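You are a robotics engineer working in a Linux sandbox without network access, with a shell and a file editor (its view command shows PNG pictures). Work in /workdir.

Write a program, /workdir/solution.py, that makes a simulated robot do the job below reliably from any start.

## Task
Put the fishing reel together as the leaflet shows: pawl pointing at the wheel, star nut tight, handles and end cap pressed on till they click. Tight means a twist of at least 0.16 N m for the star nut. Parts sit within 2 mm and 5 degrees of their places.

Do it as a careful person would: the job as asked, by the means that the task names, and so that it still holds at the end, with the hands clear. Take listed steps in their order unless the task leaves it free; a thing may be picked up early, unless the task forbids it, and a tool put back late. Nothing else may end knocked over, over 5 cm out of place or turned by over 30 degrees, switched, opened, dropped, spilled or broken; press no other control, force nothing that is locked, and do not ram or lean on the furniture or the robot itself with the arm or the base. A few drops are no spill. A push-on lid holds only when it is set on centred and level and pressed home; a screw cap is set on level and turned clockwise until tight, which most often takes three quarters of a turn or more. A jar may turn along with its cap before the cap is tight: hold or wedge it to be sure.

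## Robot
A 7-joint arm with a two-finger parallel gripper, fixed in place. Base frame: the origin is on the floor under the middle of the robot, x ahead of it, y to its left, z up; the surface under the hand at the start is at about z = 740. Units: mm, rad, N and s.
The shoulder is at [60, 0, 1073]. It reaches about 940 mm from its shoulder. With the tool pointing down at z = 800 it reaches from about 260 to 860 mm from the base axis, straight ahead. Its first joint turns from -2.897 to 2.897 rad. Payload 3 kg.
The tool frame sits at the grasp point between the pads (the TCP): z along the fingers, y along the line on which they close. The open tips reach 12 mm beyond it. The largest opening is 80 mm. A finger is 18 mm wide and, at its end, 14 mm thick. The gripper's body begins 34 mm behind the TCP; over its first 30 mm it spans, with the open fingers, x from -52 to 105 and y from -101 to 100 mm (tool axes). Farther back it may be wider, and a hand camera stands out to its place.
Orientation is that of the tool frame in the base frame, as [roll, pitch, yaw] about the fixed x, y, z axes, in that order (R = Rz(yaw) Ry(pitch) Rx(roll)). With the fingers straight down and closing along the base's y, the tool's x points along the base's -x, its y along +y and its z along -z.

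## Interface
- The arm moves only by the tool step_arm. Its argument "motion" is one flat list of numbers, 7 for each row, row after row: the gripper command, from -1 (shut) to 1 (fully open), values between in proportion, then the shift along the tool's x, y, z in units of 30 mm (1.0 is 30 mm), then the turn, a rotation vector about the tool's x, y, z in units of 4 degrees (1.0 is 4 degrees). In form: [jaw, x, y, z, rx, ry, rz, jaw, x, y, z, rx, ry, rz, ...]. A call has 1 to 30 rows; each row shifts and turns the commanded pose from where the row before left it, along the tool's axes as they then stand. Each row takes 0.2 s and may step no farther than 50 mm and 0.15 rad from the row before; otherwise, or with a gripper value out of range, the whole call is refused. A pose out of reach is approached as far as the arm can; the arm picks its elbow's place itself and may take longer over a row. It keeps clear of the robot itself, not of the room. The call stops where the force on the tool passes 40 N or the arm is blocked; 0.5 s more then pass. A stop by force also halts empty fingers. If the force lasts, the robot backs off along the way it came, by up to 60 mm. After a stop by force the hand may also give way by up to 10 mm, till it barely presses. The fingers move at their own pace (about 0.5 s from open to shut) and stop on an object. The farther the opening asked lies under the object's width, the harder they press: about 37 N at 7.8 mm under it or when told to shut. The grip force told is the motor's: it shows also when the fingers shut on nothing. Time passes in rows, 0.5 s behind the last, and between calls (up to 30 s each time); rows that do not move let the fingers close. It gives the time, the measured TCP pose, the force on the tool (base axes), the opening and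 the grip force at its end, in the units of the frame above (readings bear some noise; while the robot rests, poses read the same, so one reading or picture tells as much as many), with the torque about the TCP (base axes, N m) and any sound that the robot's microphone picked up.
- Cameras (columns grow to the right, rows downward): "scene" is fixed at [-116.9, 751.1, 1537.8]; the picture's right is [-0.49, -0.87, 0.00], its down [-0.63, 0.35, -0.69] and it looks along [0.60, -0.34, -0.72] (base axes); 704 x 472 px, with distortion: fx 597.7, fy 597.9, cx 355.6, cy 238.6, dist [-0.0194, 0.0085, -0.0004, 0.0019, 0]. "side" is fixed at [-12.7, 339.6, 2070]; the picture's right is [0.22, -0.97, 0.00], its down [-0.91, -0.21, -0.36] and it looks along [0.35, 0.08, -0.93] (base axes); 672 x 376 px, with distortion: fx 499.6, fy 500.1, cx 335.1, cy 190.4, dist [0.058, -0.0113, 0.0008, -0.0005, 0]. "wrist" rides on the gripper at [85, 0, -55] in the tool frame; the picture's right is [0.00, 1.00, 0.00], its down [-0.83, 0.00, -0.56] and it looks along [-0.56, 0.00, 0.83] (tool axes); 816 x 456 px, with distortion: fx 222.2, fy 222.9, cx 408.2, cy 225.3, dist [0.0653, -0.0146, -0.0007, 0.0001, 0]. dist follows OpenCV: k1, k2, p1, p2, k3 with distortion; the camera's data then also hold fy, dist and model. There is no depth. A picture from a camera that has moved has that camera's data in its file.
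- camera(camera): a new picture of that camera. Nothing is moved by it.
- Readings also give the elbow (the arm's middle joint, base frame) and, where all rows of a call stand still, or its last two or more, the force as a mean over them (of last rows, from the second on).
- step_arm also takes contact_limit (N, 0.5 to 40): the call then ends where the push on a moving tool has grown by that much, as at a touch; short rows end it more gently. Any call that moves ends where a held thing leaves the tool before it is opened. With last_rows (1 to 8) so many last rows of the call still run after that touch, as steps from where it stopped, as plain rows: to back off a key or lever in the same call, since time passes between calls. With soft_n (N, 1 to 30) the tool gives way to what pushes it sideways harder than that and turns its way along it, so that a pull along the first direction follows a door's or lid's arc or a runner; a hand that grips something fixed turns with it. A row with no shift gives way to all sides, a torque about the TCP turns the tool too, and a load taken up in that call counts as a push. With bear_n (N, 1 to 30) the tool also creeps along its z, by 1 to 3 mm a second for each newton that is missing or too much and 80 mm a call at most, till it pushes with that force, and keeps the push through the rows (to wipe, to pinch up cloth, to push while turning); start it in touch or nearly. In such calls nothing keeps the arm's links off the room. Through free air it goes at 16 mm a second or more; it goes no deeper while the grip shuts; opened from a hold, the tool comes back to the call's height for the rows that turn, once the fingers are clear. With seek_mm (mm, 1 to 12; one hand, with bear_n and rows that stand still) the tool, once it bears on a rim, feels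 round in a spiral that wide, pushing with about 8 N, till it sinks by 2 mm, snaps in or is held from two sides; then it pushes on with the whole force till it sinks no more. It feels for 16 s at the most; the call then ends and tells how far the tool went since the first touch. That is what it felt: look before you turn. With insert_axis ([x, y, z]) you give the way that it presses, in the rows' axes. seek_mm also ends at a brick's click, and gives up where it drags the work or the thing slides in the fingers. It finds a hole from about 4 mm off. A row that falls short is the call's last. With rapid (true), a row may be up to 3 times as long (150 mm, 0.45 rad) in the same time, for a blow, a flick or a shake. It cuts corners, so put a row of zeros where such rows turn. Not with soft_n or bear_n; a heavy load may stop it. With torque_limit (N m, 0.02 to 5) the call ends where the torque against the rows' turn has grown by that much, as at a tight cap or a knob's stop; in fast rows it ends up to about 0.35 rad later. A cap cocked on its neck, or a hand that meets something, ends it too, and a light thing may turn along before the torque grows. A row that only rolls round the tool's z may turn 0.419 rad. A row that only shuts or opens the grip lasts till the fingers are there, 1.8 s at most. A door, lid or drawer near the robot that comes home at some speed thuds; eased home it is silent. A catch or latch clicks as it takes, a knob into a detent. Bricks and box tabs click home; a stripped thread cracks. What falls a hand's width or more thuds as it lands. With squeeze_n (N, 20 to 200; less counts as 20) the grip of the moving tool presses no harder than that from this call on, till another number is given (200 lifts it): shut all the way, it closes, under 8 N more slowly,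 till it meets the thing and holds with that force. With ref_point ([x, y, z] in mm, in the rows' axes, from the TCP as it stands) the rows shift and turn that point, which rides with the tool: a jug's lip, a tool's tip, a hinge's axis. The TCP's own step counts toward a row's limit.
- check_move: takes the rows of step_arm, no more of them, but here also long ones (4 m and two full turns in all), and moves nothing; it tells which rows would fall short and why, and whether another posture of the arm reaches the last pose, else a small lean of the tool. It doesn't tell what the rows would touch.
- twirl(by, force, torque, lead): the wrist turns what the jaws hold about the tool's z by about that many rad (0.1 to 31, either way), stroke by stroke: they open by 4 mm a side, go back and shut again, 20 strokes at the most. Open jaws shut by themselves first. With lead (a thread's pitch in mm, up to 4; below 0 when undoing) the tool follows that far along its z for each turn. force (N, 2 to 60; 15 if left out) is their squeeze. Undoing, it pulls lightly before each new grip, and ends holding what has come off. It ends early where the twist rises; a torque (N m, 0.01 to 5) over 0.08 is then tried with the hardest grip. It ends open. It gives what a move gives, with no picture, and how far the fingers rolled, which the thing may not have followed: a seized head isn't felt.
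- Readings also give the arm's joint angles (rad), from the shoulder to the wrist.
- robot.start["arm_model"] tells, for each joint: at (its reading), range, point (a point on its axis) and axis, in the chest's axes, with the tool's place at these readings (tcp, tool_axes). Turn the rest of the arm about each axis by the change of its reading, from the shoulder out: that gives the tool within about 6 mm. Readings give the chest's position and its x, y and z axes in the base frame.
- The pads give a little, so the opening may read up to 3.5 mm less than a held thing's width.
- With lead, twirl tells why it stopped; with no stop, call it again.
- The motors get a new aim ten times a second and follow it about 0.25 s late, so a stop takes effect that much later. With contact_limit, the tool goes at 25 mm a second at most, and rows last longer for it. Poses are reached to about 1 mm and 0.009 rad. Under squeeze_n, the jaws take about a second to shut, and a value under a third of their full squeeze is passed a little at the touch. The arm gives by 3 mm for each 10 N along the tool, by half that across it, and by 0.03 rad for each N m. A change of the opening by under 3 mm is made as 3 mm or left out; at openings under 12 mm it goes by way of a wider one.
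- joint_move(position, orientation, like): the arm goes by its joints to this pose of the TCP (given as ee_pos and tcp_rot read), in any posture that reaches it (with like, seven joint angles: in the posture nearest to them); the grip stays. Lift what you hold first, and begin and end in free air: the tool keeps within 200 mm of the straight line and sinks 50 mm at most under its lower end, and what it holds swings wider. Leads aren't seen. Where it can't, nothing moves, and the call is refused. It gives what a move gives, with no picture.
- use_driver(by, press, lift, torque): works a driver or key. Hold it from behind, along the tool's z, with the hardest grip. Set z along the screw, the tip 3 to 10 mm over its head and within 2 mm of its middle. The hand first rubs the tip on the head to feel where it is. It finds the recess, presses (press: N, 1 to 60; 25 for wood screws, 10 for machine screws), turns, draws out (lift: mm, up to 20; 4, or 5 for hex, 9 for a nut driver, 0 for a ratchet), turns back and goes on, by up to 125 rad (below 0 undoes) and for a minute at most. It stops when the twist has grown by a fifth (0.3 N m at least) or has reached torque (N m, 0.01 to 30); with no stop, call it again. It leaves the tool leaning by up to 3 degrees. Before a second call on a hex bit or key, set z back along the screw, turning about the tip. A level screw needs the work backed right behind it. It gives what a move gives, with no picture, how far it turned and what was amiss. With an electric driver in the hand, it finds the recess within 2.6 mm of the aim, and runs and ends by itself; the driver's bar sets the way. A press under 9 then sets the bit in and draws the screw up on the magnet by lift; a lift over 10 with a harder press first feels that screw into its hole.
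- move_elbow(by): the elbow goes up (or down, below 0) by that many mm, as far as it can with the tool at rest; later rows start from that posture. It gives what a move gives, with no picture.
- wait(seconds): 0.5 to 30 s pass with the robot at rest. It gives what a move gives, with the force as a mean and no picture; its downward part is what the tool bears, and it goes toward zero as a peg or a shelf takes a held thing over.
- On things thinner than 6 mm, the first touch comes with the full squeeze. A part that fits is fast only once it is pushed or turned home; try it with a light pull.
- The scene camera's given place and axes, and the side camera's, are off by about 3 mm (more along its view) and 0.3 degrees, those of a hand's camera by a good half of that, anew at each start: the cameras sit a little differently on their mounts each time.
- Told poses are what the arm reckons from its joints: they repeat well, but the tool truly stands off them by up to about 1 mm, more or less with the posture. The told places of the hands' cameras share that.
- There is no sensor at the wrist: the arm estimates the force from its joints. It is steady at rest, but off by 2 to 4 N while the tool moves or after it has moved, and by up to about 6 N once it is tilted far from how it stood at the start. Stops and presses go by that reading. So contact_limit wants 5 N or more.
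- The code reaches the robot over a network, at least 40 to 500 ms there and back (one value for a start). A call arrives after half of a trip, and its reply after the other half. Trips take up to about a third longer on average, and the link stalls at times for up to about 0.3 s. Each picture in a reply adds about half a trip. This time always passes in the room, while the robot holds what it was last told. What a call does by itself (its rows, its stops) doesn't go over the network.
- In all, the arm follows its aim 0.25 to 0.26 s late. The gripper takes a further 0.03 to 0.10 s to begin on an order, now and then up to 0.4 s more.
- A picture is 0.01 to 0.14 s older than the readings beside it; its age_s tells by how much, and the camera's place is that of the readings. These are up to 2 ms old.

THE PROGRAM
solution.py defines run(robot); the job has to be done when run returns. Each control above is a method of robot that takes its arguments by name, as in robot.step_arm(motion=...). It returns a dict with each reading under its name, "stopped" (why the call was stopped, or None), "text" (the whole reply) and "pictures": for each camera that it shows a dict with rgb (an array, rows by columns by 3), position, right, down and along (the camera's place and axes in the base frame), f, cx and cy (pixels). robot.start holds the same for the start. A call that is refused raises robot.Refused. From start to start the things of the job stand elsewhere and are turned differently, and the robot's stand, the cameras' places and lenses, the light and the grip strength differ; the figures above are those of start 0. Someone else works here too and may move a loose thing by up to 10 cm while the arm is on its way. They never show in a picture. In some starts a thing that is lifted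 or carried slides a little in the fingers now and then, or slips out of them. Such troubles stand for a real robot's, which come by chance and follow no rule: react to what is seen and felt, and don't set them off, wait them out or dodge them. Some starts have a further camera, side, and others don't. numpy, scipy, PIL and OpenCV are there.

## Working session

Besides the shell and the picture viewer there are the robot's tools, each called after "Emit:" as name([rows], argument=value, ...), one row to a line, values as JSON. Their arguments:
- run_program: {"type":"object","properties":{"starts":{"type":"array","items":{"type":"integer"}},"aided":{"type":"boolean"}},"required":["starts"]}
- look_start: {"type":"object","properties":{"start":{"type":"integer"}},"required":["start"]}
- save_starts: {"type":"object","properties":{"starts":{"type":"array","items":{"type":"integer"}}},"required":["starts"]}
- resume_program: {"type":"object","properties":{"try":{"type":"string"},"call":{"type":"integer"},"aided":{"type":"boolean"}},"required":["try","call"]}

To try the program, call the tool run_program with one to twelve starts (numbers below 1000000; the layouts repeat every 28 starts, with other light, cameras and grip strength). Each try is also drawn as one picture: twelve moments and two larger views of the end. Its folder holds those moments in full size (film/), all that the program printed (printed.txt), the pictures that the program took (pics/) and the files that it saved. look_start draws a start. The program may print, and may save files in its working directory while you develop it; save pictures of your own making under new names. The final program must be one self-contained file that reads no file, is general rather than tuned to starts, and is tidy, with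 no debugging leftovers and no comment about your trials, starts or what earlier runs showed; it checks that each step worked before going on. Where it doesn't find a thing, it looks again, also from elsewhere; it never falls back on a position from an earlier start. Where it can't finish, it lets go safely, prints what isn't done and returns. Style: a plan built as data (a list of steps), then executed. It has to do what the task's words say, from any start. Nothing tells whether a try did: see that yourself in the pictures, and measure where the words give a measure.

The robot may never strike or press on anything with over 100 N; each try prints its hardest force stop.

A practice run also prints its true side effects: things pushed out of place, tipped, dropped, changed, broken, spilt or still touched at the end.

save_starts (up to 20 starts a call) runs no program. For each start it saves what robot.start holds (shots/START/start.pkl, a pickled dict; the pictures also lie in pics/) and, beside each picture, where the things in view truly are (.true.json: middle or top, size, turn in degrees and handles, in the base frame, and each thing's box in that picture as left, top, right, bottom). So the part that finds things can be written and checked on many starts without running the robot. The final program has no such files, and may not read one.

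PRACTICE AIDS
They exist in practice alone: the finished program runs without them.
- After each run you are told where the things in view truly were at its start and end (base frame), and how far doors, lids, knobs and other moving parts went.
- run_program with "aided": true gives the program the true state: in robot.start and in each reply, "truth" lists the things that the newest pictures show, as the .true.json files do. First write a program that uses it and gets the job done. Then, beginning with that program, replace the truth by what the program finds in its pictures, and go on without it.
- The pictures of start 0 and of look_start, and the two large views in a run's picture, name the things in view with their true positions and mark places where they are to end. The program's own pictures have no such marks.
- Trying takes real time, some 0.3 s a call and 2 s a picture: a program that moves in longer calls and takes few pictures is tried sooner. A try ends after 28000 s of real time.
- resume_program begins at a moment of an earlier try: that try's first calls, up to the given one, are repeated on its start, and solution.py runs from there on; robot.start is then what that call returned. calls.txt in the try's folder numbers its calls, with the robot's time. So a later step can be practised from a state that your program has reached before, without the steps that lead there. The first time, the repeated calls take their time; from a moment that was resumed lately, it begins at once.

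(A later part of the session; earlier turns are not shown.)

Emit:
run_program(starts=[251,252,253,254,255,256,257,258,259,260,261,262])

```text
start 251: the program ran to its end; ended at 828 s after 448 calls; force stops 0; side effects: none; picture: runs/080_start251/film.png
truly, at the start (base frame, mm): toothed click wheel middle [645.0, 200.0, 745.0], turned 18.0 degrees; ball bearing middle [740.0, 240.0, 759.0], turned -90.0 degrees; wooden spool middle [747.0, -220.0, 763.0], turned 58.0 degrees; ball bearing middle [740.0, 140.0, 759.0], turned -90.0 degrees; leather drag washer middle [740.0, 190.0, 757.0], turned -90.0 degrees; black drag collar middle [437.0, 178.0, 744.0], turned 38.0 degrees; red pawl middle [506.0, 68.0, 746.0], turned 111.0 degrees; star nut middle [646.0, 119.0, 746.0], turned 0.0 degrees; brass end cap middle [574.0, -88.0, 749.0], turned -52.0 degrees; cream handle middle [561.0, -232.0, 751.0], turned 12.0 degrees; cream handle middle [493.0, -254.0, 751.0], turned -177.0 degrees
truly, at the end (base frame, mm): toothed click wheel middle [700.0, -30.0, 785.0], turned -13.0 degrees; ball bearing middle [700.0, -30.0, 839.0], turned -120.0 degrees; wooden spool middle [700.0, -31.0, 818.0], turned 90.0 degrees; ball bearing middle [700.0, -30.0, 794.0], turned -91.0 degrees; leather drag washer middle [700.0, -29.0, 845.0], turned -106.0 degrees; black drag collar middle [700.0, -30.0, 851.0], turned 13.0 degrees; red pawl middle [699.0, -65.0, 782.0], turned -88.0 degrees; star nut middle [700.0, -30.0, 862.0], turned 50.0 degrees; brass end cap middle [700.0, -30.0, 880.0], turned -57.0 degrees; cream handle middle [700.0, -85.0, 840.0], turned -146.0 degrees; cream handle middle [700.0, 23.0, 840.0], turned 119.0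 degrees
The reel is put together.

start 252: the program ran to its end; ended at 718 s after 396 calls; force stops 1, the hardest at 40 N; side effects: none; picture: runs/080_start252/film.png
truly, at the start (base frame, mm): toothed click wheel middle [344.0, 559.0, 745.0], turned 113.0 degrees; ball bearing middle [354.0, 764.0, 759.0], turned -45.0 degrees; wooden spool middle [682.0, 403.0, 763.0], turned -46.0 degrees; ball bearing middle [424.0, 693.0, 759.0], turned -45.0 degrees; leather drag washer middle [393.0, 733.0, 757.0], turned -39.0 degrees; black drag collar middle [328.0, 401.0, 744.0], turned -135.0 degrees; red pawl middle [312.0, 633.0, 746.0], turned -130.0 degrees; star nut middle [196.0, 414.0, 746.0], turned 111.0 degrees; brass end cap middle [496.0, 296.0, 749.0], turned -105.0 degrees; cream handle middle [615.0, 274.0, 751.0], turned 30.0 degrees; cream handle middle [453.0, 210.0, 751.0], turned 105.0 degrees
truly, at the end (base frame, mm): toothed click wheel middle [516.0, 544.0, 785.0], turned 119.0 degrees; ball bearing middle [516.0, 545.0, 839.0], turned -55.0 degrees; wooden spool middle [516.0, 544.0, 818.0], turned -46.0 degrees; ball bearing middle [516.0, 544.0, 794.0], turned -57.0 degrees; leather drag washer middle [516.0, 544.0, 845.0], turned -50.0 degrees; black drag collar middle [516.0, 545.0, 851.0], turned -130.0 degrees; red pawl middle [540.0, 520.0, 782.0], turned -44.0 degrees; star nut middle [516.0, 544.0, 862.0], turned 110.0 degrees; brass end cap middle [516.0, 544.0, 880.0], turned -96.0 degrees; cream handle middle [554.0, 506.0, 840.0], turned -74.0 degrees; cream handle middle [479.0, 583.0, 840.0], turned 170.0 degrees
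The reel is put together.

start 253: the program ran to its end; ended at 724 s after 394 calls; force stops 1, the hardest at 40 N; side effects: none; picture: runs/080_start253/film.png
truly, at the start (base frame, mm): toothed click wheel middle [569.0, 392.0, 745.0], turned -112.0 degrees; ball bearing middle [690.0, 490.0, 759.0], turned -90.0 degrees; wooden spool middle [725.0, -114.0, 763.0], turned 103.0 degrees; ball bearing middle [690.0, 390.0, 759.0], turned -90.0 degrees; leather drag washer middle [706.0, 441.0, 757.0], turned -90.0 degrees; black drag collar middle [482.0, 523.0, 744.0], turned 165.0 degrees; red pawl middle [498.0, 398.0, 746.0], turned -152.0 degrees; star nut middle [575.0, 467.0, 746.0], turned -7.0 degrees; brass end cap middle [555.0, 48.0, 749.0], turned 21.0 degrees; cream handle middle [474.0, 4.0, 751.0], turned 88.0 degrees; cream handle middle [422.0, 36.0, 751.0], turned -161.0 degrees
truly, at the end (base frame, mm): toothed click wheel middle [650.0, 220.0, 785.0], turned -174.0 degrees; ball bearing middle [650.0, 220.0, 839.0], turned -100.0 degrees; wooden spool middle [650.0, 220.0, 818.0], turned 89.0 degrees; ball bearing middle [650.0, 220.0, 794.0], turned -100.0 degrees; leather drag washer middle [650.0, 221.0, 845.0], turned -100.0 degrees; black drag collar middle [650.0, 220.0, 851.0], turned 140.0 degrees; red pawl middle [650.0, 186.0, 782.0], turned -88.0 degrees; star nut middle [650.0, 220.0, 862.0], turned -40.0 degrees; brass end cap middle [650.0, 220.0, 880.0], turned 26.0 degrees; cream handle middle [652.0, 274.0, 840.0], turned 121.0 degrees; cream handle middle [649.0, 166.0, 840.0], turned -123.0 degrees
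The reel is put together.

start 254: the program ran to its end; ended at 926 s after 511 calls; force stops 0; side effects: none; picture: runs/080_start254/film.png
truly, at the start (base frame, mm): toothed click wheel middle [421.0, 534.0, 745.0], turned 89.0 degrees; ball bearing middle [424.0, 693.0, 759.0], turned -45.0 degrees; wooden spool middle [774.0, 266.0, 763.0], turned 158.0 degrees; ball bearing middle [495.0, 622.0, 759.0], turned -45.0 degrees; leather drag washer middle [459.0, 664.0, 756.0], turned -54.0 degrees; black drag collar middle [346.0, 465.0, 744.0], turned -167.0 degrees; red pawl middle [517.0, 362.0, 746.0], turned 91.0 degrees; star nut middle [296.0, 533.0, 746.0], turned -22.0 degrees; brass end cap middle [415.0, 398.0, 749.0], turned -11.0 degrees; cream handle middle [460.0, 260.0, 751.0], turned 120.0 degrees; cream handle middle [559.0, 145.0, 751.0], turned 87.0 degrees
truly, at the end (base frame, mm): toothed click wheel middle [587.0, 474.0, 785.0], turned 75.0 degrees; ball bearing middle [587.0, 474.0, 839.0], turned -35.0 degrees; wooden spool middle [587.0, 473.0, 818.0], turned 135.0 degrees; ball bearing middle [587.0, 474.0, 794.0], turned -62.0 degrees; leather drag washer middle [587.0, 474.0, 845.0], turned -148.0 degrees; black drag collar middle [587.0, 474.0, 851.0], turned -173.0 degrees; red pawl middle [611.0, 449.0, 782.0], turned -44.0 degrees; star nut middle [587.0, 474.0, 862.0], turned -20.0 degrees; brass end cap middle [587.0, 474.0, 880.0], turned -19.0 degrees; cream handle middle [625.0, 435.0, 840.0], turned -79.0 degrees; cream handle middle [549.0, 512.0, 840.0], turned 161.0 degrees
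bearing on the spindle: the part has swung round between the fingers
bearing on the spindle: the bearing slipped out of the fingers
The reel is put together.

start 255: the program ran to its end; ended at 855 s after 448 calls; force stops 0; side effects: none; picture: runs/080_start255/film.png
truly, at the start (base frame, mm): toothed click wheel middle [566.0, 31.0, 745.0], turned 7.0 degrees; ball bearing middle [740.0, 240.0, 759.0], turned -90.0 degrees; wooden spool middle [756.0, -323.0, 763.0], turned 166.0 degrees; ball bearing middle [740.0, 140.0, 759.0], turned -90.0 degrees; leather drag washer middle [746.0, 195.0, 757.0], turned -101.0 degrees; black drag collar middle [562.0, 130.0, 744.0], turned -153.0 degrees; red pawl middle [500.0, 43.0, 746.0], turned 41.0 degrees; star nut middle [361.0, 62.0, 746.0], turned 89.0 degrees; brass end cap middle [434.0, -184.0, 749.0], turned 21.0 degrees; cream handle middle [521.0, -292.0, 751.0], turned -142.0 degrees; cream handle middle [611.0, -357.0, 751.0], turned 102.0 degrees
truly, at the end (base frame, mm): toothed click wheel middle [700.0, -30.0, 785.0], turned -15.0 degrees; ball bearing middle [700.0, -30.0, 839.0], turned -120.0 degrees; wooden spool middle [700.0, -30.0, 817.0], turned -91.0 degrees; ball bearing middle [700.0, -30.0, 794.0], turned -106.0 degrees; leather drag washer middle [700.0, -30.0, 845.0], turned 170.0 degrees; black drag collar middle [700.0, -30.0, 851.0], turned -153.0 degrees; red pawl middle [700.0, -64.0, 782.0], turned -90.0 degrees; star nut middle [700.0, -30.0, 863.0], turned 60.0 degrees; brass end cap middle [700.0, -30.0, 880.0], turned 41.0 degrees; cream handle middle [699.0, -84.0, 840.0], turned -117.0 degrees; cream handle middle [700.0, 24.0, 840.0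], turned 109.0 degrees
star nut on the spindle: the star nut slipped out of the fingers
The reel is put together.

start 256: the program ran to its end; ended at 775 s after 443 calls; force stops 0; side effects: none; picture: runs/080_start256/film.png
truly, at the start (base frame, mm): toothed click wheel middle [340.0, 649.0, 745.0], turned -111.0 degrees; ball bearing middle [354.0, 764.0, 759.0], turned -45.0 degrees; wooden spool middle [697.0, 450.0, 763.0], turned -59.0 degrees; ball bearing middle [424.0, 693.0, 759.0], turned -45.0 degrees; leather drag washer middle [397.0, 734.0, 757.0], turned -41.0 degrees; black drag collar middle [342.0, 471.0, 744.0], turned 96.0 degrees; red pawl middle [278.0, 437.0, 746.0], turned 71.0 degrees; star nut middle [253.0, 808.0, 746.0], turned 146.0 degrees; brass end cap middle [566.0, 338.0, 749.0], turned 167.0 degrees; cream handle middle [482.0, 247.0, 751.0], turned 77.0 degrees; cream handle middle [614.0, 366.0, 751.0], turned 128.0 degrees
truly, at the end (base frame, mm): toothed click wheel middle [516.0, 544.0, 785.0], turned -110.0 degrees; ball bearing middle [516.0, 545.0, 839.0], turned -53.0 degrees; wooden spool middle [516.0, 544.0, 818.0], turned -44.0 degrees; ball bearing middle [516.0, 544.0, 794.0], turned -53.0 degrees; leather drag washer middle [516.0, 545.0, 845.0], turned -49.0 degrees; black drag collar middle [516.0, 545.0, 851.0], turned 103.0 degrees; red pawl middle [541.0, 520.0, 782.0], turned -46.0 degrees; star nut middle [516.0, 544.0, 862.0], turned 110.0 degrees; brass end cap middle [516.0, 544.0, 880.0], turned 177.0 degrees; cream handle middle [555.0, 507.0, 840.0], turned -59.0 degrees; cream handle middle [478.0, 582.0, 840.0], turned 170.0 degrees
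The reel is put together.

start 257: the program ran to its end; ended at 893 s after 413 calls; force stops 0; side effects: none; picture: runs/080_start257/film.png
truly, at the start (base frame, mm): toothed click wheel middle [712.0, 249.0, 745.0], turned -58.0 degrees; ball bearing middle [790.0, 390.0, 759.0], turned -90.0 degrees; wooden spool middle [783.0, -123.0, 763.0], turned -175.0 degrees; ball bearing middle [790.0, 290.0, 759.0], turned -90.0 degrees; leather drag washer middle [790.0, 340.0, 757.0], turned -90.0 degrees; black drag collar middle [610.0, 175.0, 744.0], turned 147.0 degrees; red pawl middle [577.0, 258.0, 746.0], turned -164.0 degrees; star nut middle [617.0, 316.0, 746.0], turned -18.0 degrees; brass end cap middle [583.0, -6.0, 749.0], turned 164.0 degrees; cream handle middle [627.0, -19.0, 751.0], turned -106.0 degrees; cream handle middle [479.0, -52.0, 751.0], turned -136.0 degrees
truly, at the end (base frame, mm): toothed click wheel middle [750.0, 120.0, 785.0], turned -114.0 degrees; ball bearing middle [750.0, 120.0, 794.0], turned -110.0 degrees; wooden spool middle [750.0, 120.0, 818.0], turned -89.0 degrees; ball bearing middle [750.0, 120.0, 839.0], turned -114.0 degrees; leather drag washer middle [750.0, 121.0, 845.0], turned -100.0 degrees; black drag collar middle [750.0, 121.0, 851.0], turned 153.0 degrees; red pawl middle [750.0, 85.0, 782.0], turned -88.0 degrees; star nut middle [750.0, 120.0, 863.0], turned -50.0 degrees; brass end cap middle [750.0, 120.0, 880.0], turned 174.0 degrees; cream handle middle [749.0, 174.0, 840.0], turned 100.0 degrees; cream handle middle [751.0, 66.0, 840.0], turned -122.0 degrees
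The reel is put together.

start 258: the program ran to its end; ended at 807 s after 432 calls; force stops 0; side effects: none; picture: runs/080_start258/film.png
truly, at the start (base frame, mm): toothed click wheel middle [420.0, 573.0, 745.0], turned 75.0 degrees; ball bearing middle [424.0, 693.0, 759.0], turned -45.0 degrees; wooden spool middle [725.0, 328.0, 763.0], turned 126.0 degrees; ball bearing middle [495.0, 622.0, 759.0], turned -45.0 degrees; leather drag washer middle [472.0, 663.0, 757.0], turned -43.0 degrees; black drag collar middle [341.0, 625.0, 744.0], turned 9.0 degrees; red pawl middle [432.0, 289.0, 746.0], turned -110.0 degrees; star nut middle [291.0, 416.0, 746.0], turned 5.0 degrees; brass end cap middle [507.0, 359.0, 749.0], turned 166.0 degrees; cream handle middle [553.0, 188.0, 751.0], turned -106.0 degrees; cream handle middle [615.0, 211.0, 751.0], turned 96.0 degrees
truly, at the end (base frame, mm): toothed click wheel middle [587.0, 473.0, 785.0], turned 55.0 degrees; ball bearing middle [587.0, 474.0, 838.0], turned -65.0 degrees; wooden spool middle [588.0, 473.0, 818.0], turned 134.0 degrees; ball bearing middle [587.0, 474.0, 794.0], turned -80.0 degrees; leather drag washer middle [587.0, 474.0, 844.0], turned -145.0 degrees; black drag collar middle [586.0, 474.0, 851.0], turned -11.0 degrees; red pawl middle [611.0, 449.0, 782.0], turned -43.0 degrees; star nut middle [587.0, 474.0, 863.0], turned -19.0 degrees; brass end cap middle [587.0, 474.0, 880.0], turned 161.0 degrees; cream handle middle [625.0, 435.0, 840.0], turned -87.0 degrees; cream handle middle [550.0, 512.0, 840.0], turned 13.0 degrees
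The reel is put together.

start 259: the program ran to its end; ended at 792 s after 389 calls; force stops 0; side effects: none; picture: runs/080_start259/film.png
truly, at the start (base frame, mm): toothed click wheel middle [505.0, 292.0, 745.0], turned -128.0 degrees; ball bearing middle [690.0, 390.0, 759.0], turned -90.0 degrees; wooden spool middle [382.0, 97.0, 763.0], turned -165.0 degrees; ball bearing middle [690.0, 290.0, 759.0], turned -90.0 degrees; leather drag washer middle [694.0, 342.0, 757.0], turned -91.0 degrees; black drag collar middle [572.0, 448.0, 744.0], turned 72.0 degrees; red pawl middle [413.0, 265.0, 746.0], turned 153.0 degrees; star nut middle [413.0, 448.0, 746.0], turned -64.0 degrees; brass end cap middle [513.0, -28.0, 749.0], turned -14.0 degrees; cream handle middle [541.0, -177.0, 751.0], turned -9.0 degrees; cream handle middle [658.0, -159.0, 751.0], turned -18.0 degrees
truly, at the end (base frame, mm): toothed click wheel middle [651.0, 120.0, 785.0], turned -150.0 degrees; ball bearing middle [650.0, 120.0, 794.0], turned -109.0 degrees; wooden spool middle [650.0, 120.0, 818.0], turned -89.0 degrees; ball bearing middle [650.0, 120.0, 838.0], turned -110.0 degrees; leather drag washer middle [650.0, 120.0, 844.0], turned -95.0 degrees; black drag collar middle [650.0, 120.0, 851.0], turned 53.0 degrees; red pawl middle [650.0, 85.0, 782.0], turned -88.0 degrees; star nut middle [650.0, 120.0, 862.0], turned -110.0 degrees; brass end cap middle [650.0, 120.0, 880.0], turned -4.0 degrees; cream handle middle [649.0, 174.0, 840.0], turned 119.0 degrees; cream handle middle [651.0, 66.0, 840.0], turned -118.0 degrees
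The reel is put together.

start 260: the program ran to its end; ended at 816 s after 465 calls; force stops 0; side effects: none; picture: runs/080_start260/film.png
truly, at the start (base frame, mm): toothed click wheel middle [457.0, 555.0, 745.0], turned -169.0 degrees; ball bearing middle [424.0, 693.0, 759.0], turned -45.0 degrees; wooden spool middle [767.0, 353.0, 763.0], turned 82.0 degrees; ball bearing middle [495.0, 622.0, 759.0], turned -45.0 degrees; leather drag washer middle [461.0, 661.0, 757.0], turned -47.0 degrees; black drag collar middle [355.0, 699.0, 744.0], turned 169.0 degrees; red pawl middle [277.0, 493.0, 746.0], turned 64.0 degrees; star nut middle [363.0, 480.0, 746.0], turned 128.0 degrees; brass end cap middle [497.0, 240.0, 749.0], turned 84.0 degrees; cream handle middle [431.0, 307.0, 751.0], turned 99.0 degrees; cream handle middle [618.0, 288.0, 751.0], turned 60.0 degrees
truly, at the end (base frame, mm): toothed click wheel middle [587.0, 474.0, 785.0], turned 174.0 degrees; ball bearing middle [587.0, 473.0, 794.0], turned -75.0 degrees; wooden spool middle [587.0, 473.0, 817.0], turned 135.0 degrees; ball bearing middle [587.0, 474.0, 839.0], turned -79.0 degrees; leather drag washer middle [587.0, 474.0, 845.0], turned -66.0 degrees; black drag collar middle [587.0, 474.0, 851.0], turned 179.0 degrees; red pawl middle [611.0, 449.0, 782.0], turned -47.0 degrees; star nut middle [587.0, 474.0, 863.0], turned 64.0 degrees; brass end cap middle [587.0, 474.0, 880.0], turned 99.0 degrees; cream handle middle [549.0, 512.0, 840.0], turned 147.0 degrees; cream handle middle [625.0, 435.0, 840.0], turned -57.0 degrees
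The reel is put together.

start 261: the program ran to its end; ended at 813 s after 442 calls; force stops 0; side effects: none; picture: runs/080_start261/film.png
truly, at the start (base frame, mm): toothed click wheel middle [521.0, 114.0, 745.0], turned -42.0 degrees; ball bearing middle [740.0, 290.0, 759.0], turned -90.0 degrees; wooden spool middle [739.0, -163.0, 763.0], turned -3.0 degrees; ball bearing middle [740.0, 190.0, 759.0], turned -90.0 degrees; leather drag washer middle [749.0, 238.0, 757.0], turned -81.0 degrees; black drag collar middle [673.0, 364.0, 744.0], turned 145.0 degrees; red pawl middle [457.0, 120.0, 746.0], turned 30.0 degrees; star nut middle [483.0, 197.0, 746.0], turned -103.0 degrees; brass end cap middle [614.0, -94.0, 749.0], turned -114.0 degrees; cream handle middle [478.0, -31.0, 751.0], turned 166.0 degrees; cream handle middle [582.0, -248.0, 751.0], turned 86.0 degrees
truly, at the end (base frame, mm): toothed click wheel middle [700.0, 20.0, 785.0], turned -47.0 degrees; ball bearing middle [700.0, 20.0, 794.0], turned -91.0 degrees; wooden spool middle [700.0, 20.0, 817.0], turned -90.0 degrees; ball bearing middle [700.0, 20.0, 839.0], turned -33.0 degrees; leather drag washer middle [701.0, 20.0, 845.0], turned -87.0 degrees; black drag collar middle [700.0, 20.0, 851.0], turned 123.0 degrees; red pawl middle [700.0, -14.0, 782.0], turned -88.0 degrees; star nut middle [700.0, 20.0, 862.0], turned -110.0 degrees; brass end cap middle [700.0, 20.0, 880.0], turned -160.0 degrees; cream handle middle [699.0, -34.0, 840.0], turned -110.0 degrees; cream handle middle [700.0, 74.0, 840.0], turned 125.0 degrees
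The reel is put together.

start 262: the program ran to its end; ended at 770 s after 435 calls; force stops 0; side effects: none; picture: runs/080_start262/film.png
truly, at the start (base frame, mm): toothed click wheel middle [311.0, 676.0, 745.0], turned 19.0 degrees; ball bearing middle [318.0, 799.0, 759.0], turned -45.0 degrees; wooden spool middle [709.0, 411.0, 763.0], turned 17.0 degrees; ball bearing middle [389.0, 728.0, 759.0], turned -45.0 degrees; leather drag washer middle [357.0, 765.0, 757.0], turned -42.0 degrees; black drag collar middle [253.0, 749.0, 744.0], turned 61.0 degrees; red pawl middle [319.0, 611.0, 746.0], turned 44.0 degrees; star nut middle [229.0, 625.0, 746.0], turned 27.0 degrees; brass end cap middle [573.0, 478.0, 749.0], turned -123.0 degrees; cream handle middle [496.0, 359.0, 751.0], turned 140.0 degrees; cream handle middle [552.0, 274.0, 751.0], turned -158.0 degrees
truly, at the end (base frame, mm): toothed click wheel middle [481.0, 579.0, 785.0], turned -11.0 degrees; ball bearing middle [481.0, 580.0, 794.0], turned -70.0 degrees; wooden spool middle [481.0, 580.0, 817.0], turned -45.0 degrees; ball bearing middle [481.0, 580.0, 839.0], turned -72.0 degrees; leather drag washer middle [480.0, 580.0, 845.0], turned -48.0 degrees; black drag collar middle [481.0, 580.0, 851.0], turned 41.0 degrees; red pawl middle [506.0, 555.0, 782.0], turned -46.0 degrees; star nut middle [481.0, 580.0, 863.0], turned -11.0 degrees; brass end cap middle [481.0, 580.0, 880.0], turned 166.0 degrees; cream handle middle [443.0, 618.0, 840.0], turned 171.0 degrees; cream handle middle [519.0, 541.0, 840.0], turned -81.0 degrees
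The reel is put together.
```

View /workdir/runs/080_start254/film.png

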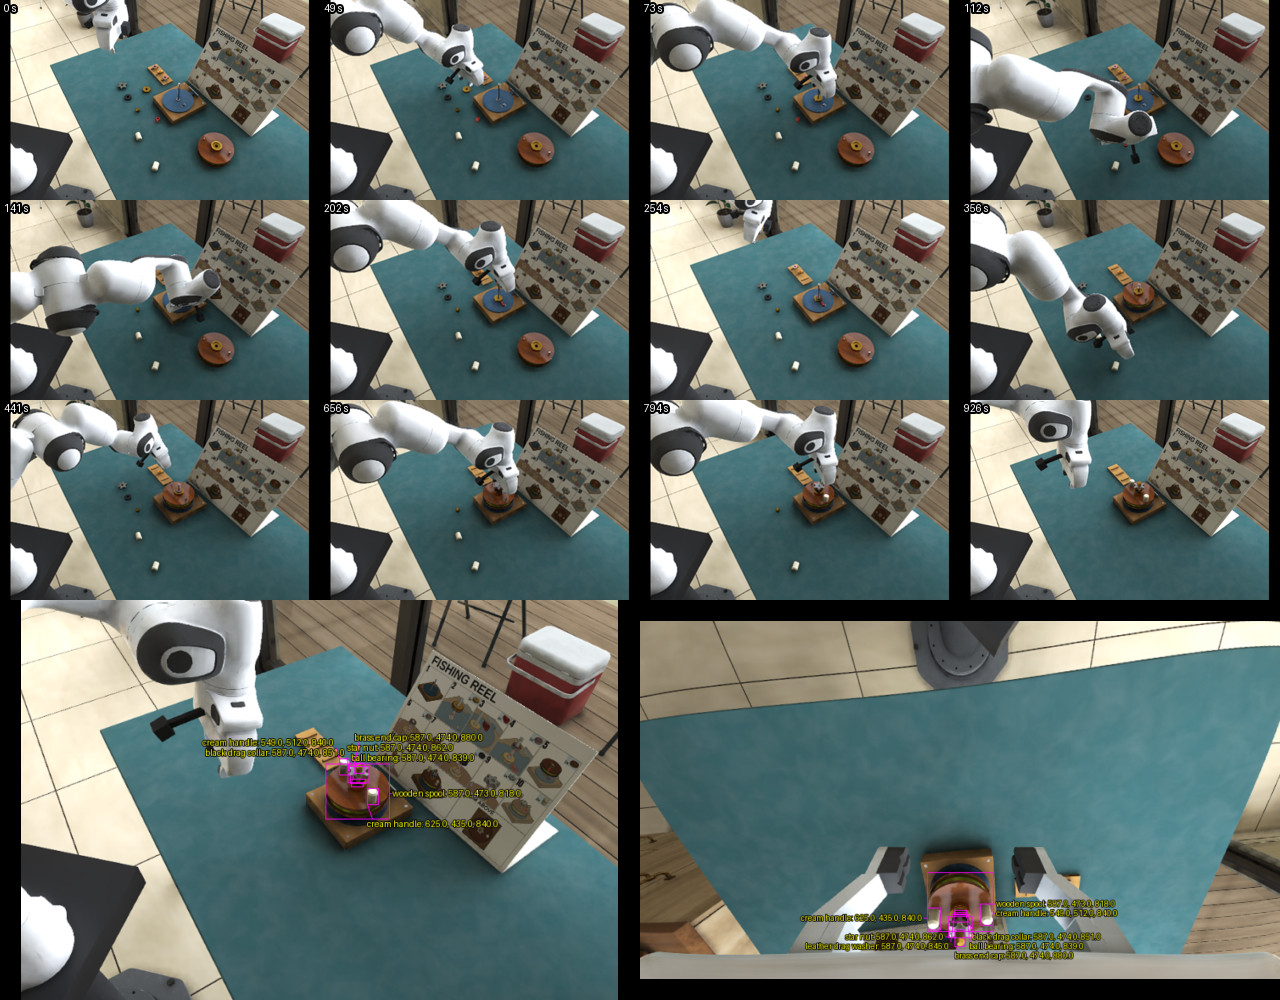

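```bash
cd /workdir && cmp solution.py runs/080_start254/solution.py && echo same && tail -12 solution.py
```

```text
same

def run(robot):
    job, steps = Job(robot), list(PLAN)
    try:
        job.survey()
        while steps:
            job.perform(steps[0])
            steps.pop(0)
    except Exception as trouble:
        print(f'Stopped: {trouble!r}')
    job.withdraw()
    print('Not done: ' + ', '.join(map(str, steps)) if steps else 'The reel is put together.')
```

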